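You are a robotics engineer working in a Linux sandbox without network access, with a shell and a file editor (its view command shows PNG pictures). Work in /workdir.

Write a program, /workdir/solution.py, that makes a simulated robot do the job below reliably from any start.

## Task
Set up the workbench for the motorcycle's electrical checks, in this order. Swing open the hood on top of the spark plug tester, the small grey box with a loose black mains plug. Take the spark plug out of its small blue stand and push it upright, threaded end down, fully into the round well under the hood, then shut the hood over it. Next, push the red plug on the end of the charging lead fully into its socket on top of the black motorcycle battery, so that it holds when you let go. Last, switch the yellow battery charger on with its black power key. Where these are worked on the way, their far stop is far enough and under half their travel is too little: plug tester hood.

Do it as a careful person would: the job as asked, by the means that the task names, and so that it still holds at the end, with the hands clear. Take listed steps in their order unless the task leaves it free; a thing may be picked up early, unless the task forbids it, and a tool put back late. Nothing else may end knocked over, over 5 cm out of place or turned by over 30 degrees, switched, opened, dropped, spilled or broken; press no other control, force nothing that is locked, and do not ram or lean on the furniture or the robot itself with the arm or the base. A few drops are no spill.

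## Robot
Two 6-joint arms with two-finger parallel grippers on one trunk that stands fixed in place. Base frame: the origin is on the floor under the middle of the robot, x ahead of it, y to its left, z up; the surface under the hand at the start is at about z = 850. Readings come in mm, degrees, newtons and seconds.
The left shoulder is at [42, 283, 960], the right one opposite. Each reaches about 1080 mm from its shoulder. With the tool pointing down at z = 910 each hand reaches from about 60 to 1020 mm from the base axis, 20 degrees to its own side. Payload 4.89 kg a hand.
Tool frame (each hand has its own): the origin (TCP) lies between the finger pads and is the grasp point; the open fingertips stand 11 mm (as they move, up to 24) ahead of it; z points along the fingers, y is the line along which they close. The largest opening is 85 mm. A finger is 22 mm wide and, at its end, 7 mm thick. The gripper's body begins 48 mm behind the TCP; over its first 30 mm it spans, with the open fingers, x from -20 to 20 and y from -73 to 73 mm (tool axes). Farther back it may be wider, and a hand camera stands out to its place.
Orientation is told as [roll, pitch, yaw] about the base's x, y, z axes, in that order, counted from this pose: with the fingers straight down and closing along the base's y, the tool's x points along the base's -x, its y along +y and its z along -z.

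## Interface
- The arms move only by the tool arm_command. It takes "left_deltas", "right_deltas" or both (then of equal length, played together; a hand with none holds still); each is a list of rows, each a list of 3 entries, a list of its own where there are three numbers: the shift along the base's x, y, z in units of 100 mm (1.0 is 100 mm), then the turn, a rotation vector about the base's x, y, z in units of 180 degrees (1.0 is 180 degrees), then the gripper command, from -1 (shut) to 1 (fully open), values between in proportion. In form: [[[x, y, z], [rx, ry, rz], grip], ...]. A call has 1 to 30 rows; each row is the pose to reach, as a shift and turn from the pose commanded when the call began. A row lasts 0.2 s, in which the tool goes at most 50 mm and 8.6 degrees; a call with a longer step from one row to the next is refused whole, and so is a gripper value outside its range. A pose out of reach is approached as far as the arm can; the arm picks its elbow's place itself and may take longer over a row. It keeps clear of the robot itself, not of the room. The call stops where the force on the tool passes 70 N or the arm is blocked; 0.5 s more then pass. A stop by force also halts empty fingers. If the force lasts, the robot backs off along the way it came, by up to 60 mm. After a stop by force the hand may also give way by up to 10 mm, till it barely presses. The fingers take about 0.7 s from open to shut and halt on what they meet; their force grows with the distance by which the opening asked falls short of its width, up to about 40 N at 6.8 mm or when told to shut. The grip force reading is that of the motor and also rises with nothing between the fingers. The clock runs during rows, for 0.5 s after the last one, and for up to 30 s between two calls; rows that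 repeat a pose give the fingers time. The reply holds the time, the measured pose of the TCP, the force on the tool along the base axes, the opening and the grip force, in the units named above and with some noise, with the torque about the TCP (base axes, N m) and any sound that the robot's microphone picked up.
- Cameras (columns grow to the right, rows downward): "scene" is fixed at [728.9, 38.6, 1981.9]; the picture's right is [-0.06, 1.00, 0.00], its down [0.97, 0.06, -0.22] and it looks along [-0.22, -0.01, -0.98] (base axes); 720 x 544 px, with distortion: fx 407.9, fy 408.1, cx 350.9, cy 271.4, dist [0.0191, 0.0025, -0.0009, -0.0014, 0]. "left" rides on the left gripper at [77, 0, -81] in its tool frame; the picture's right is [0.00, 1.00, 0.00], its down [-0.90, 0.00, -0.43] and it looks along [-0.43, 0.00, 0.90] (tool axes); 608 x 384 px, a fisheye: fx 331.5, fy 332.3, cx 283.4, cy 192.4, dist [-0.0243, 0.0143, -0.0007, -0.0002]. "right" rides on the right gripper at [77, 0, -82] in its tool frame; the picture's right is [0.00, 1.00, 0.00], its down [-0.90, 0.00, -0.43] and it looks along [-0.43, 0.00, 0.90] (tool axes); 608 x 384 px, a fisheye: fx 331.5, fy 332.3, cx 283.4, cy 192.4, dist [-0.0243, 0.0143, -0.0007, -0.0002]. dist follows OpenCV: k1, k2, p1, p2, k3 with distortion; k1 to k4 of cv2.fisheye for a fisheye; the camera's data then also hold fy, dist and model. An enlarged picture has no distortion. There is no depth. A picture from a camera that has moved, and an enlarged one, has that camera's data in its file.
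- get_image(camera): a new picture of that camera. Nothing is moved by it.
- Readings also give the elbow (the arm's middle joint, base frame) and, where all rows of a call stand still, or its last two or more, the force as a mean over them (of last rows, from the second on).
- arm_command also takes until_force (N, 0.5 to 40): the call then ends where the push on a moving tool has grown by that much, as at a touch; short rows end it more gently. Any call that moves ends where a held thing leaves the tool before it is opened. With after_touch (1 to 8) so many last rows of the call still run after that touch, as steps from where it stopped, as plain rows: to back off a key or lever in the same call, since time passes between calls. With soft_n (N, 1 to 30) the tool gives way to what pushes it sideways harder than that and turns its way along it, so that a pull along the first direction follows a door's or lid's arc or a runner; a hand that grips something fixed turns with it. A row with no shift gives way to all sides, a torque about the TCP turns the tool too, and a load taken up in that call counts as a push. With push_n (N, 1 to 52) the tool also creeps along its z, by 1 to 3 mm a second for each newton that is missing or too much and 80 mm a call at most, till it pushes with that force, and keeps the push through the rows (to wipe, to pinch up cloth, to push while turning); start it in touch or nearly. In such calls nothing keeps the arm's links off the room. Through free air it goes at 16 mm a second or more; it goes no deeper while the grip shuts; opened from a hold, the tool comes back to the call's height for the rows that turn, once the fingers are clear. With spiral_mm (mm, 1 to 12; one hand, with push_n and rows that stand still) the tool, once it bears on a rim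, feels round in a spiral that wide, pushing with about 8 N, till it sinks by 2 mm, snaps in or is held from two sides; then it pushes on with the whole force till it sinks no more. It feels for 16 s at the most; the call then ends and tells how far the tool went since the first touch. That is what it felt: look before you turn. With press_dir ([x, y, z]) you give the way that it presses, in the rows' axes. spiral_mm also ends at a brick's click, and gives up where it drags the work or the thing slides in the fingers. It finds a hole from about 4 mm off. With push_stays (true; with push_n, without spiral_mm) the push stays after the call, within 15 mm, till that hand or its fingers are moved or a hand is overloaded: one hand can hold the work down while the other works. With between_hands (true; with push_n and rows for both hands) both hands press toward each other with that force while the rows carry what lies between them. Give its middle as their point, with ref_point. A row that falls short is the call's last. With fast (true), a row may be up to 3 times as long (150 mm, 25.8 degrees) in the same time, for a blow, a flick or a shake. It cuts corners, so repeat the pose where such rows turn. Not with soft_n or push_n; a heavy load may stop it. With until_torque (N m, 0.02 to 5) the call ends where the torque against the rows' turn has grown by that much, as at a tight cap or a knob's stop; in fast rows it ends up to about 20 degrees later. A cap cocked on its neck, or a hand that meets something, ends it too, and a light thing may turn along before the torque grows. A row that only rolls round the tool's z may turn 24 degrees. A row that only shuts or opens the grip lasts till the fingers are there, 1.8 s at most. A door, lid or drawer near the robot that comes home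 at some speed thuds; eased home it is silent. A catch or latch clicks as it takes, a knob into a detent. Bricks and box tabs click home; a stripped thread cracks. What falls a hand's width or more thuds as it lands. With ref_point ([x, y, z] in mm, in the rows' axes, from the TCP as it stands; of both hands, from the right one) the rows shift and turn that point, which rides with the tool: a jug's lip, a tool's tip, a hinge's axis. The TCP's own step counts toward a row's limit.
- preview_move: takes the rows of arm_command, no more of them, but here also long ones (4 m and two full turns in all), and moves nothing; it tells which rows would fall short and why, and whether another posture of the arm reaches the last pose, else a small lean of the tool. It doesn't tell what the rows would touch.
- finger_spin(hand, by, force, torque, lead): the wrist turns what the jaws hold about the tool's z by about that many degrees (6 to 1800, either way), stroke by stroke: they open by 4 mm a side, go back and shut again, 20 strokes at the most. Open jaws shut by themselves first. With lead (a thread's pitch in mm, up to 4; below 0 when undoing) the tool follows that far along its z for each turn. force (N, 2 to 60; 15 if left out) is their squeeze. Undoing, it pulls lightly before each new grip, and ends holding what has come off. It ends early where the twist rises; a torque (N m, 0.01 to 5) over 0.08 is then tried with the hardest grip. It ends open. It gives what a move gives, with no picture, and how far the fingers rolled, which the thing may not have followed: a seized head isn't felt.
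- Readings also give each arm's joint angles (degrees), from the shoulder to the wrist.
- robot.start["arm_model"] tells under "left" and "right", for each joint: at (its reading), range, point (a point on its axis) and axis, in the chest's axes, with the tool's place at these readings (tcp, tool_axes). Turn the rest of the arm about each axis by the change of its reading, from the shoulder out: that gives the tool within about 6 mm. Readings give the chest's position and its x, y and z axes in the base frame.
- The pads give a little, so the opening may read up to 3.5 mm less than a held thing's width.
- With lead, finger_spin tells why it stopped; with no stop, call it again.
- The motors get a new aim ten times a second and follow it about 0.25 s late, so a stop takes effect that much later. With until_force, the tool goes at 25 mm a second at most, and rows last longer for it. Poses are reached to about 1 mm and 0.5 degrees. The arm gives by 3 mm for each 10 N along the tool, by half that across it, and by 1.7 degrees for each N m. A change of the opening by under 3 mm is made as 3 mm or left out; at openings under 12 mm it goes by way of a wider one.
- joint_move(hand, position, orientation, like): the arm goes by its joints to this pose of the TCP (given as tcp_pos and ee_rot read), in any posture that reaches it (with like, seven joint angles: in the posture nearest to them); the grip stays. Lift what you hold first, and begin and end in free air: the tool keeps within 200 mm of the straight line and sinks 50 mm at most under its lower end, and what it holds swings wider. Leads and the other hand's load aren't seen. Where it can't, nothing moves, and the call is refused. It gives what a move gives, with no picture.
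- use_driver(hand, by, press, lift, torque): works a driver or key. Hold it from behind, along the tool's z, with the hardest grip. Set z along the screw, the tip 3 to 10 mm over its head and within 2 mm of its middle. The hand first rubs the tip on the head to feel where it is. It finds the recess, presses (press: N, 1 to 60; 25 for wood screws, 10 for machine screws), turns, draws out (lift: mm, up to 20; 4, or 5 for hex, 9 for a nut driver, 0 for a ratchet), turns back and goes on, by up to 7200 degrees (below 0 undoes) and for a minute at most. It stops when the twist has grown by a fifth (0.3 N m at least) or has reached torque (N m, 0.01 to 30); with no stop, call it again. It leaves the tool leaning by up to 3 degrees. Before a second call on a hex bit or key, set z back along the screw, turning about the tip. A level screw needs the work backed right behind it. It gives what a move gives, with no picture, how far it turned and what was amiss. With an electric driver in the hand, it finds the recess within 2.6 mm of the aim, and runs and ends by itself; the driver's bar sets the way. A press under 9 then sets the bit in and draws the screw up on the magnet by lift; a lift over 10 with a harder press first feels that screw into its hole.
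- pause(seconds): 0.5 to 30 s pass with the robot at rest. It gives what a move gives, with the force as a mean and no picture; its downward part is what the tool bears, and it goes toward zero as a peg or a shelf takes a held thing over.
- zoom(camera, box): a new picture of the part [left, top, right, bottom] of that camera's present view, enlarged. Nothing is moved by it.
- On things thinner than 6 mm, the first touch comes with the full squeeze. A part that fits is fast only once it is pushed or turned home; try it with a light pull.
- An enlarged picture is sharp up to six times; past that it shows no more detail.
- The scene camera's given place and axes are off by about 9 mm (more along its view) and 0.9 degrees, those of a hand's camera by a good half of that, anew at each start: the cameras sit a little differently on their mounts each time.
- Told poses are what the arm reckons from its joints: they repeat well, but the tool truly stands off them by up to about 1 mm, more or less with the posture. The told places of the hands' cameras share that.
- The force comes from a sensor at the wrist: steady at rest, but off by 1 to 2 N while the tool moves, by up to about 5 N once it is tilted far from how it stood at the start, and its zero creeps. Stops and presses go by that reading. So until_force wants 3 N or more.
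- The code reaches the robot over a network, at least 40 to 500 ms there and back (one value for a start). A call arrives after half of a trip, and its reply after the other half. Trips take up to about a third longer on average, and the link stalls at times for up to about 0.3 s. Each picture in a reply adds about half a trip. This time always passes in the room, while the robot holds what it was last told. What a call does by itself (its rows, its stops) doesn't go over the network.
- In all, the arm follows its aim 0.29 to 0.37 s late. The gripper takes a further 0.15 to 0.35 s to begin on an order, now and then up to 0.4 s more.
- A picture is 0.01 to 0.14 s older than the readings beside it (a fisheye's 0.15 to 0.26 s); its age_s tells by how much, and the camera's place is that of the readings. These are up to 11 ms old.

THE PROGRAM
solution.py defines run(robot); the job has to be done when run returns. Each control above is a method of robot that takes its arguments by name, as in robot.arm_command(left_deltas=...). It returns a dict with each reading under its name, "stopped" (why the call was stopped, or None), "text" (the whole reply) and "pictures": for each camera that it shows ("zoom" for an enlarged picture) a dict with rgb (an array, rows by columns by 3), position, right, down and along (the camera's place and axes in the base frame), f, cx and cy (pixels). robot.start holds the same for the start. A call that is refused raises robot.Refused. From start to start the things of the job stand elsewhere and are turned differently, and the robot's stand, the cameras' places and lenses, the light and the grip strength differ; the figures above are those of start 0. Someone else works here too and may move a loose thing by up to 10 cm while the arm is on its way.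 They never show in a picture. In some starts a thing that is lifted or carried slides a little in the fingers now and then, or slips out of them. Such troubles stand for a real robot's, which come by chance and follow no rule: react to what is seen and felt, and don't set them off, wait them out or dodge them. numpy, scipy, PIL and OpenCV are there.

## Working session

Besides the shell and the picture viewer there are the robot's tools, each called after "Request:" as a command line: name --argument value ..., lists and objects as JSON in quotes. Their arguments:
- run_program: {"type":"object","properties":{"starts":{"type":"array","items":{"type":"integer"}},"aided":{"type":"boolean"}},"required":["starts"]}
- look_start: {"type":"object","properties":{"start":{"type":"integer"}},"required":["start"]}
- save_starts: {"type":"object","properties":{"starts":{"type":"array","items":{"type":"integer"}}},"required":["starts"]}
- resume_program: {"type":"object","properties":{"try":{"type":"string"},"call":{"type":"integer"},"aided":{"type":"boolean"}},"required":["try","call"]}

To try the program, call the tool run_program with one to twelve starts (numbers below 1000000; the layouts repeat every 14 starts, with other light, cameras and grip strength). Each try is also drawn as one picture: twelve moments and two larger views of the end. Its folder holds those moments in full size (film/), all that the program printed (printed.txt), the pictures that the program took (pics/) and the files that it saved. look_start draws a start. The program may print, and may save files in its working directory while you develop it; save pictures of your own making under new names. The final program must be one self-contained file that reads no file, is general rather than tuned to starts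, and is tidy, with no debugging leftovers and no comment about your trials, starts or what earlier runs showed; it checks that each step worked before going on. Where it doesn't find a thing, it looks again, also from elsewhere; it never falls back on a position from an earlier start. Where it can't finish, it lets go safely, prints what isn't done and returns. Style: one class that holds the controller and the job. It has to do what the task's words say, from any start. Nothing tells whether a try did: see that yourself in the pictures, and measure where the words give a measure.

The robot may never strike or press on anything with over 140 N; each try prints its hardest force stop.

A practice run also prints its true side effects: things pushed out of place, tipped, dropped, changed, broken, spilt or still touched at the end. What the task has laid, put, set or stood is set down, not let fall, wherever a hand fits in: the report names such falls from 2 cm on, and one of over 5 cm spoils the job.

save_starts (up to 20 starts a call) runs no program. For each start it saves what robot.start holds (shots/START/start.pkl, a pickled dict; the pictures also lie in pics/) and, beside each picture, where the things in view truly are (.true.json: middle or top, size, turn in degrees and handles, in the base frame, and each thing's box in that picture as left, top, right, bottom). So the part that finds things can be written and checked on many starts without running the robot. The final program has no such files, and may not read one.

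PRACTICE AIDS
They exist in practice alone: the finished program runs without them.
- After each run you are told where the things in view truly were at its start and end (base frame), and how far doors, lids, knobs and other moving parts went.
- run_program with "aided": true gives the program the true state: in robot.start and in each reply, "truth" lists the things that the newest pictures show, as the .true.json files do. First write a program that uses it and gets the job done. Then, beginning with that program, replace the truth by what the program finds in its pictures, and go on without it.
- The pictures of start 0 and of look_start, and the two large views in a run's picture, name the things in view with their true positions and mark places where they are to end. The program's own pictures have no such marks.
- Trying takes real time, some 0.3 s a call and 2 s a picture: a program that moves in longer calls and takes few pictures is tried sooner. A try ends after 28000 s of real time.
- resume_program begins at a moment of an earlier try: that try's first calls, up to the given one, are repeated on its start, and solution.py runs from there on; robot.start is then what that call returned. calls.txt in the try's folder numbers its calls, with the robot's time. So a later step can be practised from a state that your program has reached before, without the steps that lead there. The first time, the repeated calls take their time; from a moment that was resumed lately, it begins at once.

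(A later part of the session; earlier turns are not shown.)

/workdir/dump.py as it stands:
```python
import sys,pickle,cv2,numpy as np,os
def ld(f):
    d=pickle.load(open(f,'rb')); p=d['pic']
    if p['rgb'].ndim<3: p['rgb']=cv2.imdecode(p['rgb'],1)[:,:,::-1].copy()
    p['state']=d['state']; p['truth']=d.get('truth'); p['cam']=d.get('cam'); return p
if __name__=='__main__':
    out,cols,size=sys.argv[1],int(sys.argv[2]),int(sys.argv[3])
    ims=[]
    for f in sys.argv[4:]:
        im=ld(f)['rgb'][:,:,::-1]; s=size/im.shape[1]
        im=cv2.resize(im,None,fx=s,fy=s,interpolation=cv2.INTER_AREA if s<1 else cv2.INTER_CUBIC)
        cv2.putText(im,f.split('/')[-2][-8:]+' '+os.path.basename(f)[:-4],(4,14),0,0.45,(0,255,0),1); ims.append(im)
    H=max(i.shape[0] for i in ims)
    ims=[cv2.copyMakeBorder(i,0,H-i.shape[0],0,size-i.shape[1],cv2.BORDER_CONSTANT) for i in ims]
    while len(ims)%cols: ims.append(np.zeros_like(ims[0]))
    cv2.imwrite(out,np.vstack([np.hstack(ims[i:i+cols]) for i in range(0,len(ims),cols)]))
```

Request:
run_program --starts '[4,5,6,7,9,10,11,12,13]' --aided true

```text
start 4: the program ran to its end; ended at 246 s after 143 calls; force stops 0; side effects: none; picture: runs/011_start4/film.png
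truly, at the start (base frame, mm): plug tester hood middle [385.0, -50.0, 973.0], turned to -0.0 degrees (shut 0.0, open 80.0); spark plug middle [420.0, 192.0, 896.0], turned -90.0 degrees; plug tester well top [400.0, -50.0, 910.0], turned -90.0 degrees; motorcycle battery middle [705.0, 162.0, 921.0], turned 91.0 degrees; charger power key middle [935.0, 108.0, 924.0], slid to -0.0 (shut 0.0, open 2.0); spark plug tester plug middle [440.0, -200.0, 871.0], turned -90.0 degrees; sponge middle [530.0, -205.0, 866.0]; wire brush middle [625.0, -110.0, 870.0], turned -90.0 degrees; spark plug tester cord middle [391.0, -159.0, 868.0]; plug test key middle [310.0, -99.0, 911.0], slid to -0.0 (shut 0.0, open 2.0); float bowl middle [700.0, -178.0, 867.0], turned -80.0 degrees; spark plug tester middle [364.0, -50.0, 889.0], turned -90.0 degrees; brake disc middle [570.0, -370.0, 852.0], turned -90.0 degrees; brake piston middle [735.0, -250.0, 865.0], turned -90.0 degrees; front sprocket middle [700.0, -70.0, 854.0], turned -90.0 degrees; bath timer dial middle [812.0, -105.0, 914.0], turned to 0.0 degrees (shut 0.0, open 90.0)
truly, at the end (base frame, mm): plug tester hood middle [385.0, -50.0, 973.0], turned to -0.0 degrees (shut 0.0, open 80.0); spark plug middle [398.0, -50.0, 951.0], turned -104.0 degrees; plug tester well top [400.0, -50.0, 910.0], turned -90.0 degrees; motorcycle battery middle [705.0, 162.0, 921.0], turned 91.0 degrees; charger power key middle [935.0, 108.0, 924.0], slid to -0.0 (shut 0.0, open 2.0); measuring jug middle [530.0, -570.0, 922.0], turned -90.0 degrees; lid middle [540.0, -750.0, 1065.0], turned 180.0 degrees; charging plug middle [706.0, 162.0, 993.0], turned 122.0 degrees; bronze bush middle [720.0, 350.0, 890.0], slid to 0.0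 (shut 0.0, open 26.0); brake disc middle [570.0, -370.0, 852.0], turned -90.0 degrees; press ram middle [910.0, 390.0, 1045.0], slid to 0.0 (shut 0.0, open 36.0); radiator cap middle [635.0, 330.0, 856.0], turned -90.0 degrees; red workshop rag middle [600.0, 554.0, 855.0], its own corners [[470.0, 679.0, 853.0], [472.0, 432.0, 855.0], [729.0, 432.0, 853.0], [730.0, 680.0, 854.0]], 97% lying open; copper paste tin middle [525.0, 260.0, 863.0], turned -90.0 degrees; suspension rocker middle [720.0, 350.0, 864.0], turned -90.0 degrees; M10 hex bolt middle [670.0, -564.0, 858.0], turned -10.0 degrees
truly, parts that move: plug tester hood turns from 0 (shut) to 80 (open) degrees: -0 at the start, -0 to 80 on the way, -0 at the end; charger power key slides from 0 (shut) to 2 (open) mm: -0 at the start, -0 to 1.3 on the way, -0 at the end; plug test key slides from 0 (shut) to 2 (open) mm: -0 at the start, -0 to -0 on the way, -0 at the end; bath timer dial turns from 0 (shut) to 90 (open) degrees: 0 at the start, 0 to 0 on the way, 0 at the end; bath start key slides from 0 (shut) to 2 (open) mm: -0 at the start, -0 to -0 on the way, -0 at the end; bronze bush slides from 0 (shut) to 26 (open) mm: 0 at the start, 0 to 0 on the way, 0 at the end; press ram slides from 0 (shut) to 36 (open) mm: 0 at the start, 0 to 0 on the way, 0 at the end; press lever turns from 0 (shut) to 114 (open) degrees: 0 at the start, 0 to 0 on the way, 0 at the end

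start 5: the program ran to its end; ended at 266 s after 143 calls; force stops 0; side effects: none; picture: runs/011_start5/film.png
truly, at the start (base frame, mm): plug tester hood middle [385.0, -50.0, 973.0], turned to -0.0 degrees (shut 0.0, open 80.0); spark plug middle [420.0, 193.0, 896.0], turned -90.0 degrees; plug tester well top [400.0, -50.0, 910.0], turned -90.0 degrees; motorcycle battery middle [657.0, 165.0, 921.0], turned 88.0 degrees; charger power key middle [935.0, 108.0, 924.0], slid to -0.0 (shut 0.0, open 2.0); plug test key middle [310.0, -99.0, 911.0], slid to -0.0 (shut 0.0, open 2.0); copper paste tin middle [525.0, 260.0, 863.0], turned -90.0 degrees; spark plug tester middle [364.0, -50.0, 889.0], turned -90.0 degrees; spark plug stand middle [420.0, 170.0, 861.0], turned -90.0 degrees; radiator cap middle [635.0, 330.0, 856.0], turned -90.0 degrees; spark plug tester cord middle [391.0, -159.0, 868.0]; spark plug tester plug middle [440.0, -200.0, 871.0], turned -90.0 degrees; spanner middle [580.0, 120.0, 854.0], turned -90.0 degrees; bronze bush middle [720.0, 350.0, 890.0], slid to 0.0 (shut 0.0, open 26.0); suspension rocker middle [720.0, 350.0, 864.0], turned -90.0 degrees; sponge middle [530.0, -205.0, 866.0]
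truly, at the end (base frame, mm): plug tester hood middle [385.0, -50.0, 973.0], turned to -0.0 degrees (shut 0.0, open 80.0); spark plug middle [399.0, -50.0, 951.0], turned -100.0 degrees; plug tester well top [400.0, -50.0, 910.0], turned -90.0 degrees; motorcycle battery middle [657.0, 165.0, 921.0], turned 88.0 degrees; charger power key middle [935.0, 108.0, 924.0], slid to -0.0 (shut 0.0, open 2.0); measuring jug middle [530.0, -570.0, 922.0], turned -90.0 degrees; charging plug middle [657.0, 165.0, 993.0], turned -91.0 degrees; lid middle [540.0, -750.0, 1065.0], turned -180.0 degrees; bronze bush middle [720.0, 350.0, 890.0], slid to 0.0 (shut 0.0, open 26.0); brake disc middle [570.0, -370.0, 852.0], turned -90.0 degrees; press ram middle [910.0, 390.0, 1045.0], slid to 0.0 (shut 0.0, open 36.0); radiator cap middle [635.0, 330.0, 856.0], turned -90.0 degrees; red workshop rag middle [600.0, 554.0, 855.0], its own corners [[470.0, 679.0, 853.0], [472.0, 432.0, 855.0], [729.0, 433.0, 853.0], [730.0, 680.0, 854.0]], 97% lying open; copper paste tin middle [525.0, 260.0, 863.0], turned -90.0 degrees; suspension rocker middle [720.0, 350.0, 864.0], turned -90.0 degrees; press lever middle [986.0, 340.0, 1190.0], turned to 0.0 degrees (shut 0.0, open 114.0)
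truly, parts that move: plug tester hood turns from 0 (shut) to 80 (open) degrees: -0 at the start, -0 to 80 on the way, -0 at the end; charger power key slides from 0 (shut) to 2 (open) mm: -0 at the start, -0 to 1.3 on the way, -0 at the end; plug test key slides from 0 (shut) to 2 (open) mm: -0 at the start, -0 to -0 on the way, -0 at the end; bronze bush slides from 0 (shut) to 26 (open) mm: 0 at the start, 0 to 0 on the way, 0 at the end; press ram slides from 0 (shut) to 36 (open) mm: 0 at the start, 0 to 0 on the way, 0 at the end; bath timer dial turns from 0 (shut) to 90 (open) degrees: 0 at the start, 0 to 0 on the way, 0 at the end; bath start key slides from 0 (shut) to 2 (open) mm: -0 at the start, -0 to -0 on the way, -0 at the end; press lever turns from 0 (shut) to 114 (open) degrees: 0 at the start, 0 to 0 on the way, 0 at the end

start 6: the program ran to its end; ended at 191 s after 111 calls; force stops 0; side effects: none; picture: runs/011_start6/film.png
truly, at the start (base frame, mm): plug tester hood middle [385.0, -50.0, 973.0], turned to -0.0 degrees (shut 0.0, open 80.0); spark plug middle [420.0, 193.0, 896.0], turned -90.0 degrees; plug tester well top [400.0, -50.0, 910.0], turned -90.0 degrees; motorcycle battery middle [697.0, 158.0, 921.0], turned -91.0 degrees; charger power key middle [935.0, 108.0, 924.0], slid to -0.0 (shut 0.0, open 2.0); plug test key middle [310.0, -99.0, 911.0], slid to -0.0 (shut 0.0, open 2.0); copper paste tin middle [525.0, 260.0, 863.0], turned -90.0 degrees; spark plug tester middle [364.0, -50.0, 889.0], turned -90.0 degrees; spark plug tester plug middle [440.0, -200.0, 871.0], turned -90.0 degrees; spark plug tester cord middle [391.0, -159.0, 868.0]; radiator cap middle [635.0, 330.0, 856.0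], turned -90.0 degrees; bronze bush middle [720.0, 350.0, 890.0], slid to 0.0 (shut 0.0, open 26.0); spark plug stand middle [420.0, 170.0, 861.0], turned -90.0 degrees
truly, at the end (base frame, mm): plug tester hood middle [386.0, -50.0, 973.0], turned to -0.0 degrees (shut 0.0, open 80.0); spark plug middle [399.0, -51.0, 951.0], turned -90.0 degrees; plug tester well top [401.0, -50.0, 910.0], turned -90.0 degrees; motorcycle battery middle [697.0, 158.0, 921.0], turned -91.0 degrees; charger power key middle [935.0, 108.0, 924.0], slid to -0.0 (shut 0.0, open 2.0); charging plug middle [750.0, 35.0, 865.0], turned -90.0 degrees; bath timer dial middle [812.0, -105.0, 914.0], turned to 0.0 degrees (shut 0.0, open 90.0); front sprocket middle [700.0, -70.0, 854.0], turned -90.0 degrees; charging lead middle [821.0, 144.0, 855.0]; charger voltage slider middle [936.0, 173.0, 930.0], slid to 24.0 (shut 0.0, open 24.0); spanner middle [580.0, 120.0, 854.0], turned -90.0 degrees; wire brush middle [625.0, -110.0, 870.0], turned -90.0 degrees; ultrasonic bath lid middle [926.0, -180.0, 1005.0], turned to -0.0 degrees (shut 0.0, open 100.0); float bowl middle [700.0, -178.0, 867.0], turned -80.0 degrees; battery charger middle [960.0, 150.0, 887.0], turned -90.0 degrees; ultrasonic bath middle [898.0, -180.0, 925.0], turned -90.0 degrees
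truly, parts that move: plug tester hood turns from 0 (shut) to 80 (open) degrees: -0 at the start, -0 to 80 on the way, -0 at the end; charger power key slides from 0 (shut) to 2 (open) mm: -0 at the start, -0 to -0 on the way, -0 at the end; plug test key slides from 0 (shut) to 2 (open) mm: -0 at the start, -0 to -0 on the way, -0 at the end; bronze bush slides from 0 (shut) to 26 (open) mm: 0 at the start, 0 to 0 on the way, 0 at the end; press ram slides from 0 (shut) to 36 (open) mm: 0 at the start, 0 to 0 on the way, 0 at the end; press lever turns from 0 (shut) to 114 (open) degrees: 0 at the start, 0 to 0 on the way, 0 at the end; bath timer dial turns from 0 (shut) to 90 (open) degrees: 0 at the start, 0 to 0 on the way, 0 at the end; bath start key slides from 0 (shut) to 2 (open) mm: -0 at the start, -0 to -0 on the way, -0 at the end

start 7: the program ran to its end; ended at 284 s after 143 calls; force stops 0; side effects: none; picture: runs/011_start7/film.png
truly, at the start (base frame, mm): plug tester hood middle [385.0, -50.0, 973.0], turned to -0.0 degrees (shut 0.0, open 80.0); spark plug middle [420.0, 192.0, 896.0], turned -90.0 degrees; plug tester well top [400.0, -50.0, 910.0], turned -90.0 degrees; motorcycle battery middle [714.0, 168.0, 921.0], turned 89.0 degrees; charger power key middle [935.0, 108.0, 924.0], slid to -0.0 (shut 0.0, open 2.0); plug test key middle [310.0, -99.0, 911.0], slid to -0.0 (shut 0.0, open 2.0); spark plug tester plug middle [440.0, -200.0, 871.0], turned -90.0 degrees; spark plug tester middle [364.0, -50.0, 889.0], turned -90.0 degrees; spark plug tester cord middle [391.0, -159.0, 868.0]; sponge middle [530.0, -205.0, 866.0]; copper paste tin middle [525.0, 260.0, 863.0], turned -90.0 degrees; wire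 brush middle [625.0, -110.0, 870.0], turned -90.0 degrees; spark plug stand middle [420.0, 170.0, 861.0], turned -90.0 degrees; spanner middle [580.0, 120.0, 854.0], turned -90.0 degrees; radiator cap middle [635.0, 330.0, 856.0], turned -90.0 degrees; bronze bush middle [720.0, 350.0, 890.0], slid to 0.0 (shut 0.0, open 26.0)
truly, at the end (base frame, mm): plug tester hood middle [386.0, -50.0, 973.0], turned to -0.0 degrees (shut 0.0, open 80.0); spark plug middle [400.0, -50.0, 951.0], turned -90.0 degrees; plug tester well top [401.0, -50.0, 910.0], turned -90.0 degrees; motorcycle battery middle [714.0, 168.0, 921.0], turned 89.0 degrees; charger power key middle [935.0, 108.0, 924.0], slid to -0.0 (shut 0.0, open 2.0); measuring jug middle [530.0, -570.0, 922.0], turned -90.0 degrees; lid middle [540.0, -750.0, 1065.0], turned 180.0 degrees; charging plug middle [714.0, 168.0, 993.0], turned 128.0 degrees; bronze bush middle [720.0, 350.0, 890.0], slid to 0.0 (shut 0.0, open 26.0); brake disc middle [570.0, -370.0, 852.0], turned -90.0 degrees; press ram middle [910.0, 390.0, 1045.0], slid to 0.0 (shut 0.0, open 36.0); radiator cap middle [635.0, 330.0, 856.0], turned -90.0 degrees; red workshop rag middle [600.0, 554.0, 855.0], its own corners [[470.0, 679.0, 853.0], [472.0, 432.0, 855.0], [729.0, 432.0, 853.0], [730.0, 680.0, 854.0]], 97% lying open; copper paste tin middle [525.0, 260.0, 863.0], turned -90.0 degrees; suspension rocker middle [720.0, 350.0, 864.0], turned -90.0 degrees; M10 hex bolt middle [670.0, -564.0, 858.0], turned -10.0 degrees
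truly, parts that move: plug tester hood turns from 0 (shut) to 80 (open) degrees: -0 at the start, -0 to 80 on the way, -0 at the end; charger power key slides from 0 (shut) to 2 (open) mm: -0 at the start, -0 to 1.3 on the way, -0 at the end; plug test key slides from 0 (shut) to 2 (open) mm: -0 at the start, -0 to -0 on the way, -0 at the end; bronze bush slides from 0 (shut) to 26 (open) mm: 0 at the start, 0 to 0 on the way, 0 at the end; press ram slides from 0 (shut) to 36 (open) mm: 0 at the start, 0 to 0 on the way, 0 at the end; bath timer dial turns from 0 (shut) to 90 (open) degrees: 0 at the start, 0 to 0 on the way, 0 at the end; bath start key slides from 0 (shut) to 2 (open) mm: -0 at the start, -0 to -0 on the way, -0 at the end; press lever turns from 0 (shut) to 114 (open) degrees: 0 at the start, 0 to 0 on the way, 0 at the end

start 9: the program ran to its end; ended at 255 s after 143 calls; force stops 0; side effects: none; picture: runs/011_start9/film.png
truly, at the start (base frame, mm): plug tester hood middle [385.0, -50.0, 973.0], turned to -0.0 degrees (shut 0.0, open 80.0); spark plug middle [420.0, 193.0, 896.0], turned -90.0 degrees; plug tester well top [400.0, -50.0, 910.0], turned -90.0 degrees; motorcycle battery middle [717.0, 190.0, 921.0], turned 93.0 degrees; charger power key middle [935.0, 108.0, 924.0], slid to -0.0 (shut 0.0, open 2.0); plug test key middle [310.0, -99.0, 911.0], slid to -0.0 (shut 0.0, open 2.0); copper paste tin middle [525.0, 260.0, 863.0], turned -90.0 degrees; spark plug tester middle [364.0, -50.0, 889.0], turned -90.0 degrees; spark plug stand middle [420.0, 170.0, 861.0], turned -90.0 degrees; spark plug tester cord middle [391.0, -159.0, 868.0]; spark plug tester plug middle [440.0, -200.0, 871.0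], turned -90.0 degrees; radiator cap middle [635.0, 330.0, 856.0], turned -90.0 degrees; bronze bush middle [720.0, 350.0, 890.0], slid to 0.0 (shut 0.0, open 26.0); spanner middle [580.0, 120.0, 854.0], turned -90.0 degrees; sponge middle [530.0, -205.0, 866.0]; suspension rocker middle [720.0, 350.0, 864.0], turned -90.0 degrees
truly, at the end (base frame, mm): plug tester hood middle [385.0, -50.0, 973.0], turned to -0.0 degrees (shut 0.0, open 80.0); spark plug middle [399.0, -51.0, 951.0], turned -82.0 degrees; plug tester well top [400.0, -50.0, 910.0], turned -90.0 degrees; motorcycle battery middle [717.0, 190.0, 921.0], turned 93.0 degrees; charger power key middle [935.0, 108.0, 924.0], slid to -0.0 (shut 0.0, open 2.0); measuring jug middle [530.0, -570.0, 922.0], turned -90.0 degrees; lid middle [540.0, -750.0, 1065.0], turned -180.0 degrees; charging plug middle [717.0, 189.0, 993.0], turned -135.0 degrees; bronze bush middle [720.0, 350.0, 890.0], slid to 0.0 (shut 0.0, open 26.0); brake disc middle [570.0, -370.0, 852.0], turned -90.0 degrees; press ram middle [910.0, 390.0, 1045.0], slid to 0.0 (shut 0.0, open 36.0); radiator cap middle [635.0, 330.0, 856.0], turned -90.0 degrees; red workshop rag middle [600.0, 554.0, 855.0], its own corners [[470.0, 679.0, 853.0], [472.0, 432.0, 855.0], [729.0, 433.0, 853.0], [730.0, 680.0, 854.0]], 97% lying open; copper paste tin middle [525.0, 260.0, 863.0], turned -90.0 degrees; suspension rocker middle [720.0, 350.0, 864.0], turned -90.0 degrees; press lever middle [986.0, 340.0, 1190.0], turned to 0.0 degrees (shut 0.0, open 114.0)
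truly, parts that move: plug tester hood turns from 0 (shut) to 80 (open) degrees: -0 at the start, -0 to 80 on the way, -0 at the end; charger power key slides from 0 (shut) to 2 (open) mm: -0 at the start, -0 to 1.4 on the way, -0 at the end; plug test key slides from 0 (shut) to 2 (open) mm: -0 at the start, -0 to -0 on the way, -0 at the end; bronze bush slides from 0 (shut) to 26 (open) mm: 0 at the start, 0 to 0 on the way, 0 at the end; press ram slides from 0 (shut) to 36 (open) mm: 0 at the start, 0 to 0 on the way, 0 at the end; bath timer dial turns from 0 (shut) to 90 (open) degrees: 0 at the start, 0 to 0 on the way, 0 at the end; bath start key slides from 0 (shut) to 2 (open) mm: -0 at the start, -0 to -0 on the way, -0 at the end; press lever turns from 0 (shut) to 114 (open) degrees: 0 at the start, 0 to 0 on the way, 0 at the end

start 10: the program crashed; ended at 219 s after 110 calls; force stops 0; side effects: none; picture: runs/011_start10/film.png
truly, at the start (base frame, mm): plug tester hood middle [385.0, 0.0, 973.0], turned to -0.0 degrees (shut 0.0, open 80.0); spark plug middle [420.0, 242.0, 896.0], turned -90.0 degrees; plug tester well top [400.0, 0.0, 910.0], turned -90.0 degrees; motorcycle battery middle [678.0, 227.0, 921.0], turned -104.0 degrees; charger power key middle [935.0, 158.0, 924.0], slid to -0.0 (shut 0.0, open 2.0); plug test key middle [310.0, -49.0, 911.0], slid to -0.0 (shut 0.0, open 2.0); spark plug tester middle [364.0, 0.0, 889.0], turned -90.0 degrees; spark plug tester cord middle [391.0, -109.0, 868.0]; spark plug tester plug middle [440.0, -150.0, 871.0], turned -90.0 degrees; sponge middle [530.0, -155.0, 866.0]; copper paste tin middle [525.0, 310.0, 863.0], turned -90.0 degrees; wire brush middle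 [625.0, -60.0, 870.0], turned -90.0 degrees; spark plug stand middle [420.0, 220.0, 861.0], turned -90.0 degrees; spanner middle [580.0, 170.0, 854.0], turned -90.0 degrees; radiator cap middle [635.0, 380.0, 856.0], turned -90.0 degrees
truly, at the end (base frame, mm): plug tester hood middle [385.0, 0.0, 973.0], turned to -0.0 degrees (shut 0.0, open 80.0); spark plug middle [398.0, -1.0, 951.0], turned -98.0 degrees; plug tester well top [400.0, 0.0, 910.0], turned -90.0 degrees; motorcycle battery middle [678.0, 227.0, 921.0], turned -104.0 degrees; charger power key middle [935.0, 158.0, 924.0], slid to -0.0 (shut 0.0, open 2.0); charging plug middle [750.0, 85.0, 865.0], turned -90.0 degrees; front sprocket middle [700.0, -20.0, 854.0], turned -90.0 degrees; bath timer dial middle [812.0, -55.0, 914.0], turned to 0.0 degrees (shut 0.0, open 90.0); spanner middle [580.0, 170.0, 854.0], turned -90.0 degrees; charging lead middle [821.0, 194.0, 855.0]; wire brush middle [625.0, -60.0, 870.0], turned -90.0 degrees; float bowl middle [700.0, -128.0, 867.0], turned -80.0 degrees; charger voltage slider middle [936.0, 223.0, 930.0], slid to 24.0 (shut 0.0, open 24.0); ultrasonic bath lid middle [926.0, -130.0, 1005.0], turned to -0.0 degrees (shut 0.0, open 100.0); battery charger middle [960.0, 200.0, 887.0], turned -90.0 degrees; lid middle [540.0, -700.0, 1065.0], turned 180.0 degrees
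truly, parts that move: plug tester hood turns from 0 (shut) to 80 (open) degrees: -0 at the start, -0 to 80 on the way, -0 at the end; charger power key slides from 0 (shut) to 2 (open) mm: -0 at the start, -0 to -0 on the way, -0 at the end; plug test key slides from 0 (shut) to 2 (open) mm: -0 at the start, -0 to -0 on the way, -0 at the end; bronze bush slides from 0 (shut) to 26 (open) mm: 0 at the start, 0 to 0 on the way, 0 at the end; press ram slides from 0 (shut) to 36 (open) mm: 0 at the start, 0 to 0 on the way, 0 at the end; bath timer dial turns from 0 (shut) to 90 (open) degrees: 0 at the start, 0 to 0 on the way, 0 at the end; bath start key slides from 0 (shut) to 2 (open) mm: -0 at the start, -0 to -0 on the way, -0 at the end; press lever turns from 0 (shut) to 114 (open) degrees: 0 at the start, 0 to 0 on the way, 0 at the end
Traceback (most recent call last):
  File "solution.py", line 148, in run
    try: A(robot).run()
         ~~~~~~~~~~~~^^
  File "solution.py", line 124, in run
    sc={y:min(18,s.clear(np.array([c[0],c[1],887]),turn(y)@DOWN,40))-abs((y-ly+90)%180-90)*.1-abs(y)*.02 for y in range(-150,180,5) if abs((y-ly+90)%180-90)<=55}
                 ~~~~~~~^^^^^^^^^^^^^^^^^^^^^^^^^^^^^^^^^^^^^^^^^^^
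  File "solution.py", line 84, in clear
    t=s.T[n]; q=np.abs((P-t['centre'])@turn(t['yaw']))-np.array(t['size'])/2
      ~~~^^^
KeyError: 'ultrasonic bath'

start 11: the program ran to its end; ended at 185 s after 119 calls; force stops 0; side effects: none; picture: runs/011_start11/film.png
truly, at the start (base frame, mm): plug tester hood middle [385.0, -50.0, 973.0], turned to -0.0 degrees (shut 0.0, open 80.0); spark plug middle [420.0, 192.0, 896.0], turned -90.0 degrees; motorcycle battery middle [685.0, 150.0, 921.0], turned -178.0 degrees; charger power key middle [935.0, 108.0, 924.0], slid to -0.0 (shut 0.0, open 2.0); plug test key middle [310.0, -99.0, 911.0], slid to -0.0 (shut 0.0, open 2.0); spark plug tester plug middle [440.0, -200.0, 871.0], turned -90.0 degrees; spark plug tester middle [364.0, -50.0, 889.0], turned -90.0 degrees; spark plug tester cord middle [391.0, -159.0, 868.0]; sponge middle [530.0, -205.0, 866.0]; wire brush middle [625.0, -110.0, 870.0], turned -90.0 degrees; spark plug stand middle [420.0, 170.0, 861.0], turned -90.0 degrees; copper paste tin middle [525.0, 260.0, 863.0], turned -90.0 degrees; float bowl middle [700.0, -178.0, 867.0], turned -80.0 degrees; front sprocket middle [700.0, -70.0, 854.0], turned -90.0 degrees; spanner middle [580.0, 120.0, 854.0], turned -90.0 degrees
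truly, at the end (base frame, mm): plug tester hood middle [385.0, -50.0, 973.0], turned to -0.0 degrees (shut 0.0, open 80.0); spark plug middle [399.0, -49.0, 951.0], turned -90.0 degrees; plug tester well top [400.0, -50.0, 910.0], turned -90.0 degrees; motorcycle battery middle [685.0, 150.0, 921.0], turned -178.0 degrees; charger power key middle [935.0, 108.0, 924.0], slid to -0.0 (shut 0.0, open 2.0); charging plug middle [758.0, 31.0, 865.0], turned -87.0 degrees; bath timer dial middle [812.0, -105.0, 914.0], turned to 0.0 degrees (shut 0.0, open 90.0); front sprocket middle [700.0, -70.0, 854.0], turned -90.0 degrees; charging lead middle [820.0, 142.0, 855.0]; spanner middle [580.0, 120.0, 854.0], turned -90.0 degrees; charger voltage slider middle [936.0, 173.0, 930.0], slid to 24.0 (shut 0.0, open 24.0); wire brush middle [625.0, -110.0, 870.0], turned -90.0 degrees; float bowl middle [700.0, -178.0, 867.0], turned -80.0 degrees; battery charger middle [960.0, 150.0, 887.0], turned -90.0 degrees; ultrasonic bath lid middle [926.0, -180.0, 1005.0], turned to -0.0 degrees (shut 0.0, open 100.0); ultrasonic bath middle [897.0, -180.0, 925.0], turned -90.0 degrees
truly, parts that move: plug tester hood turns from 0 (shut) to 80 (open) degrees: -0 at the start, -0 to 80 on the way, -0 at the end; charger power key slides from 0 (shut) to 2 (open) mm: -0 at the start, -0 to -0 on the way, -0 at the end; plug test key slides from 0 (shut) to 2 (open) mm: -0 at the start, -0 to -0 on the way, -0 at the end; bronze bush slides from 0 (shut) to 26 (open) mm: 0 at the start, 0 to 0 on the way, 0 at the end; press ram slides from 0 (shut) to 36 (open) mm: 0 at the start, 0 to 0 on the way, 0 at the end; bath timer dial turns from 0 (shut) to 90 (open) degrees: 0 at the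 start, 0 to 0 on the way, 0 at the end; bath start key slides from 0 (shut) to 2 (open) mm: -0 at the start, -0 to -0 on the way, -0 at the end; press lever turns from 0 (shut) to 114 (open) degrees: 0 at the start, 0 to 0 on the way, 0 at the end

start 12: the program ran to its end; ended at 239 s after 143 calls; force stops 0; side effects: none; picture: runs/011_start12/film.png
truly, at the start (base frame, mm): plug tester hood middle [385.0, -50.0, 973.0], turned to -0.0 degrees (shut 0.0, open 80.0); spark plug middle [420.0, 192.0, 896.0], turned -90.0 degrees; plug tester well top [400.0, -50.0, 910.0], turned -90.0 degrees; motorcycle battery middle [665.0, 126.0, 921.0], turned 87.0 degrees; charger power key middle [935.0, 108.0, 924.0], slid to -0.0 (shut 0.0, open 2.0); plug test key middle [310.0, -99.0, 911.0], slid to -0.0 (shut 0.0, open 2.0); spark plug tester plug middle [440.0, -200.0, 871.0], turned -90.0 degrees; spark plug tester middle [364.0, -50.0, 889.0], turned -90.0 degrees; copper paste tin middle [525.0, 260.0, 863.0], turned -90.0 degrees; spark plug tester cord middle [391.0, -159.0, 868.0]; sponge middle [530.0, -205.0, 866.0]; spark plug stand middle [420.0, 170.0, 861.0], turned -90.0 degrees; wire brush middle [625.0, -110.0, 870.0], turned -90.0 degrees; radiator cap middle [635.0, 330.0, 856.0], turned -90.0 degrees; bronze bush middle [720.0, 350.0, 890.0], slid to 0.0 (shut 0.0, open 26.0); spanner middle [580.0, 120.0, 854.0], turned -90.0 degrees
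truly, at the end (base frame, mm): plug tester hood middle [385.0, -50.0, 973.0], turned to -0.0 degrees (shut 0.0, open 80.0); spark plug middle [399.0, -50.0, 951.0], turned -90.0 degrees; plug tester well top [400.0, -50.0, 910.0], turned -90.0 degrees; motorcycle battery middle [665.0, 126.0, 921.0], turned 87.0 degrees; charger power key middle [935.0, 108.0, 924.0], slid to -0.0 (shut 0.0, open 2.0); measuring jug middle [530.0, -570.0, 922.0], turned -90.0 degrees; lid middle [540.0, -750.0, 1065.0], turned 180.0 degrees; bronze bush middle [720.0, 350.0, 890.0], slid to 0.0 (shut 0.0, open 26.0); charging plug middle [666.0, 126.0, 993.0], turned -102.0 degrees; brake disc middle [570.0, -370.0, 852.0], turned -90.0 degrees; press ram middle [910.0, 390.0, 1045.0], slid to 0.0 (shut 0.0, open 36.0); radiator cap middle [635.0, 330.0, 856.0], turned -90.0 degrees; red workshop rag middle [600.0, 554.0, 855.0], its own corners [[470.0, 679.0, 853.0], [472.0, 432.0, 855.0], [729.0, 432.0, 853.0], [730.0, 680.0, 854.0]], 97% lying open; copper paste tin middle [525.0, 260.0, 863.0], turned -90.0 degrees; suspension rocker middle [720.0, 350.0, 864.0], turned -90.0 degrees; press lever middle [986.0, 340.0, 1190.0], turned to 0.0 degrees (shut 0.0, open 114.0)
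truly, parts that move: plug tester hood turns from 0 (shut) to 80 (open) degrees: -0 at the start, -0 to 80 on the way, -0 at the end; charger power key slides from 0 (shut) to 2 (open) mm: -0 at the start, -0 to 1.3 on the way, -0 at the end; plug test key slides from 0 (shut) to 2 (open) mm: -0 at the start, -0 to -0 on the way, -0 at the end; bronze bush slides from 0 (shut) to 26 (open) mm: 0 at the start, 0 to 0 on the way, 0 at the end; press ram slides from 0 (shut) to 36 (open) mm: 0 at the start, 0 to 0 on the way, 0 at the end; bath timer dial turns from 0 (shut) to 90 (open) degrees: 0 at the start, 0 to 0 on the way, 0 at the end; bath start key slides from 0 (shut) to 2 (open) mm: -0 at the start, -0 to -0 on the way, -0 at the end; press lever turns from 0 (shut) to 114 (open) degrees: 0 at the start, 0 to 0 on the way, 0 at the end

start 13: the program ran to its end; ended at 263 s after 143 calls; force stops 0; side effects: none; picture: runs/011_start13/film.png
truly, at the start (base frame, mm): plug tester hood middle [385.0, -50.0, 973.0], turned to -0.0 degrees (shut 0.0, open 80.0); spark plug middle [420.0, 192.0, 896.0], turned -90.0 degrees; plug tester well top [400.0, -50.0, 910.0], turned -90.0 degrees; motorcycle battery middle [673.0, 193.0, 921.0], turned 86.0 degrees; charger power key middle [935.0, 108.0, 924.0], slid to -0.0 (shut 0.0, open 2.0); plug test key middle [310.0, -99.0, 911.0], slid to -0.0 (shut 0.0, open 2.0); copper paste tin middle [525.0, 260.0, 863.0], turned -90.0 degrees; spark plug tester middle [364.0, -50.0, 889.0], turned -90.0 degrees; spark plug stand middle [420.0, 170.0, 861.0], turned -90.0 degrees; spark plug tester cord middle [391.0, -159.0, 868.0]; spark plug tester plug middle [440.0, -200.0,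 871.0], turned -90.0 degrees; radiator cap middle [635.0, 330.0, 856.0], turned -90.0 degrees; bronze bush middle [720.0, 350.0, 890.0], slid to 0.0 (shut 0.0, open 26.0)
truly, at the end (base frame, mm): plug tester hood middle [385.0, -50.0, 973.0], turned to -0.0 degrees (shut 0.0, open 80.0); spark plug middle [398.0, -50.0, 951.0], turned -90.0 degrees; plug tester well top [400.0, -50.0, 910.0], turned -90.0 degrees; motorcycle battery middle [673.0, 193.0, 921.0], turned 86.0 degrees; charger power key middle [935.0, 108.0, 924.0], slid to -0.0 (shut 0.0, open 2.0); charging plug middle [672.0, 193.0, 993.0], turned -90.0 degrees; measuring jug middle [530.0, -570.0, 922.0], turned -90.0 degrees; lid middle [540.0, -750.0, 1065.0], turned 180.0 degrees; bronze bush middle [720.0, 350.0, 890.0], slid to 0.0 (shut 0.0, open 26.0); brake disc middle [570.0, -370.0, 852.0], turned -90.0 degrees; press ram middle [910.0, 390.0, 1045.0], slid to 0.0 (shut 0.0, open 36.0); radiator cap middle [635.0, 330.0, 856.0], turned -90.0 degrees; red workshop rag middle [600.0, 554.0, 855.0], its own corners [[470.0, 679.0, 853.0], [472.0, 432.0, 855.0], [729.0, 432.0, 853.0], [730.0, 680.0, 854.0]], 97% lying open; copper paste tin middle [525.0, 260.0, 863.0], turned -90.0 degrees; suspension rocker middle [720.0, 350.0, 864.0], turned -90.0 degrees; press lever middle [986.0, 340.0, 1190.0], turned to 0.0 degrees (shut 0.0, open 114.0)
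truly, parts that move: plug tester hood turns from 0 (shut) to 80 (open) degrees: -0 at the start, -0 to 80 on the way, -0 at the end; charger power key slides from 0 (shut) to 2 (open) mm: -0 at the start, -0 to 1.3 on the way, -0 at the end; plug test key slides from 0 (shut) to 2 (open) mm: -0 at the start, -0 to -0 on the way, -0 at the end; bronze bush slides from 0 (shut) to 26 (open) mm: 0 at the start, 0 to 0 on the way, 0 at the end; press ram slides from 0 (shut) to 36 (open) mm: 0 at the start, 0 to 0 on the way, 0 at the end; press lever turns from 0 (shut) to 114 (open) degrees: 0 at the start, 0 to 0 on the way, 0 at the end; bath timer dial turns from 0 (shut) to 90 (open) degrees: 0 at the start, 0 to 0 on the way, 0 at the end; bath start key slides from 0 (shut) to 2 (open) mm: -0 at the start, -0 to -0 on the way, -0 at the end
```

```bash
cd /workdir; for s in 4 5 6 7 9 10 11 12 13; do echo == $s; grep -E "in hand|grasp yaw|STOP|stopped$|^hood|reach" runs/011_start$s/log.txt | cut -c1-150 | tr '\n' '|' | sed 's/   in hand //g; s/  */ /g'; echo; done; tail -4 runs/011_start6/log.txt;  tail -8 runs/011_start11/log.txt
```

```text
== 4
hood 80.0 0|sp0 [ -0.6 0.2 -21.3] 1 w 12.5|sp1 [ -0.6 0.7 -20.8] 1 w 12.5|sp2 [ -0.4 -0.3 -21.4] 1 w 12.1|sp3 [ -0.1 -0.2 -21.9] 0 w 12.1|sp4 [ -0.5 0. -21.7] 1 w 12.1|hood -0.0 2|hood -0.0 2|grasp yaw 150 0.0 8.867077342550573|rp0 [ 0.6 -0.8 -22.5] 0 w 24.2|rp1 [ 0.5 -0.9 -22.7] 1 w 24.2|rp2 [ 0.2 -1.2 -22.4] 1 w 24.2|rp3 [ -0.7 -0.3 -22.5] 1 w 24.2|rp4 [ -0.3 -0.1 -21.8] 1 w 24.2|rp5 [ -0.4 0.7 -22.5] 2 w 24.2|
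== 5
hood 80.0 0|sp0 [ 0.3 -0.1 -20.8] 1 w 12.4|sp1 [ 0.4 -0.2 -25.4] 0 w 12.0|sp2 [ 0. -0.1 -25.7] 0 w 12.0|sp3 [ -0.1 0. -26.2] 0 w 12.0|sp4 [ 0.7 0. -25.9] 0 w 12.0|hood 0.0 2|hood -0.0 2|grasp yaw 0 0.0 28.744564703609623|rp0 [ 0. 0.3 -21.7] 0 w 24.0|rp1 [ 0.3 -0.3 -21.8] 1 w 24.0|rp2 [ -0.4 0.1 -21.6] 0 w 24.0|rp3 [ 0.1 0.3 -21.7] 0 w 24.0|rp4 [ -0.1 -0.5 -21.9] 1 w 24.0|rp5 [ -0.5 -0.8 -21.8] 2 w 24.0|
== 6
hood 80.0 0|sp0 [ -0.2 -0.1 -21.2] 1 w 12.4|sp1 [ -0.3 0.2 -20.9] 1 w 12.4|sp2 [ 0.3 0. -21. ] 1 w 12.4|sp3 [ -0.1 -0.3 -21. ] 1 w 12.4|sp4 [ 0.5 0.1 -20.6] 1 w 12.4|hood -0.0 2|hood -0.0 2|grasp yaw 160 0.0 11.736947251535327|STOP 191.2 [749.2, 36.2, 1049.9] [0.4, -0.1, 156.2] F [-0.6, -0.5, 0.2] w 40.3 []|['left hand out of reach, approached as far as the arm can: row 23 (row 23: joint 6 at its end (1 is at the shoulder); short by 1.0 mm and 4.0 degrees|stopped|
== 7
hood 80.0 0|sp0 [ -0.3 1.3 -21.4] 1 w 12.5|sp1 [ -0.5 0.9 -21.3] 1 w 12.5|sp2 [ 0.2 0.3 -20.8] 1 w 12.5|sp3 [ 0.2 0.2 -21.6] 0 w 12.5|sp4 [ 0.2 1.2 -21.7] 0 w 12.5|hood 2.0 0|hood -0.0 2|grasp yaw 145 0.0 9.800096656682864|rp0 [ 0.6 -0.1 -22.1] 0 w 23.9|rp1 [ 1.7 -0.2 -21.7] 1 w 23.9|rp2 [ 0.9 0.3 -22.1] 1 w 23.9|rp3 [ -1.1 0.6 -21.8] 0 w 23.7|rp4 [ -1.3 0.5 -21.6] 0 w 23.7|rp5 [ -1.1 2. -22.1] 4 w 23.7|
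== 9
hood 80.0 0|sp0 [ 0.1 -0.4 -20.7] 1 w 12.4|sp1 [ 0.4 -0.7 -20.6] 1 w 12.4|sp2 [ -0.4 0.3 -21.1] 1 w 12.0|sp3 [ -0.2 0. -20.4] 1 w 12.0|sp4 [ -0.4 0.2 -20.7] 1 w 12.0|hood 1.2 1|hood -0.0 2|grasp yaw 45 0.0 18.60559600241271|rp0 [ 0.3 -0.7 -22.4] 0 w 23.2|rp1 [ -0.1 -0.2 -21.7] 0 w 23.2|rp2 [ -0.1 -0.3 -22. ] 1 w 23.2|rp3 [ 0. -0.2 -21.7] 0 w 23.2|rp4 [ 0. -0.2 -22.4] 1 w 23.2|rp5 [ 0.5 -0.4 -21.9] 0 w 23.2|
== 10
hood 80.0 0|sp0 [ 0.1 0. -21. ] 1 w 12.4|sp1 [ -0.3 0.1 -31.4] 0 w 12.0|sp2 [ -0.2 0.7 -32.1] 1 w 12.0|sp3 [ -0.1 -0.2 -32.4] 0 w 11.5|sp4 [ -0.1 0.1 -31.9] 1 w 11.5|hood -0.0 1|hood -0.0 1|
== 11
hood 80.0 0|sp0 [ -0.5 -0.1 -21.2] 1 w 12.5|sp1 [ 0. -0.1 -21.3] 1 w 12.5|sp2 [ -0.2 -0.7 -21.7] 1 w 12.5|sp3 [ 0. -0.7 -21.1] 1 w 12.5|sp4 [ -0.3 -0.9 -21.3] 1 w 12.5|hood 0.7 1|hood -0.0 2|grasp yaw 55 0.0 18.198187147715323|rp0 [ 1. 0.9 -22.3] 0 w 23.7|rp1 [ 1.3 0.8 -21.8] 0 w 23.7|STOP 185.2 [749.7, 35.2, 1008.4] [-0.1, 0.1, 55.2] F [0.0, 0.1, 0.4] w 0.0 stopped in row 4 (left hand): the held thing left the tool; the commanded p|stopped|
== 12
hood 80.0 0|sp0 [ -0.1 0.6 -21.5] 1 w 12.3|sp1 [ -0.4 0.5 -21.2] 1 w 12.3|sp2 [ 0.2 -0.2 -21.5] 1 w 12.3|sp3 [ 0.2 0.5 -21.8] 1 w 12.3|sp4 [ 0.3 0.1 -21.4] 1 w 12.3|hood -0.0 2|hood -0.0 2|grasp yaw 10 0.0 9.983096833900944|rp0 [ 0. 1. -22.4] 0 w 23.7|rp1 [ 0.4 0.4 -22.7] 1 w 23.7|rp2 [ -0.4 0.8 -22.1] 1 w 23.7|rp3 [ -0.2 1.1 -22.2] 0 w 23.7|rp4 [ -0.3 0.7 -22. ] 0 w 23.7|rp5 [ -0.9 0. -21.9] 3 w 23.1|
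== 13
hood 80.0 0|sp0 [ -0.1 0. -21.2] 1 w 12.4|sp1 [ 0.3 0. -21.3] 1 w 12.4|sp2 [ 0.1 -0.5 -21. ] 1 w 12.4|sp3 [ 0.5 -0.7 -21.1] 1 w 12.4|sp4 [ 0.1 -0.6 -21.4] 1 w 12.4|hood 1.6 1|hood -0.0 2|grasp yaw 0 0.0 23.664561054752784|rp0 [ 0.1 0.2 -22.9] 0 w 23.9|rp1 [ 0.2 0. -23. ] 1 w 23.9|rp2 [ -0.4 0. -23. ] 0 w 23.9|rp3 [ 0. -0.5 -23.3] 0 w 23.9|rp4 [ -0.1 0. -22.3] 0 w 23.9|rp5 [ -0.6 1. -22.5] 1 w 23.9|
grasp yaw 160 0.0 11.736947251535327
STOP 191.2 [749.2, 36.2, 1049.9] [0.4, -0.1, 156.2] F [-0.6, -0.5, 0.2] w 40.3  []
['left hand out of reach, approached as far as the arm can: row 23 (row 23: joint 6 at its end (1 is at the shoulder); short by 1.0 mm and 4.0 degrees)']
stopped
hood -0.0 2
grasp yaw 55 0.0 18.198187147715323
   in hand rp0 [  1.    0.9 -22.3] 0 w 23.7
  moved rp1 charging plug [752.0, 36.0, 865.0] -> [752.0, 36.0, 925.0] -87.0 0
   in hand rp1 [  1.3   0.8 -21.8] 0 w 23.7
STOP 185.2 [749.7, 35.2, 1008.4] [-0.1, 0.1, 55.2] F [0.0, 0.1, 0.4] w 0.0 stopped in row 4 (left hand): the held thing left the tool; the commanded pose is now the  []
[]
stopped
```

```bash
cd /workdir; python dump.py tmp/a.png 4 400 runs/011_start{4,5,6,7,9,10,11,12}/*_hood0.pkl runs/011_start{4,5,6,7}/*_hood80.pkl; python dump.py tmp/b.png 4 400 runs/011_start{4,5,10}/*_{stand,stand_near,sp3,obs2}.pkl
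```

```text
(no output)
```

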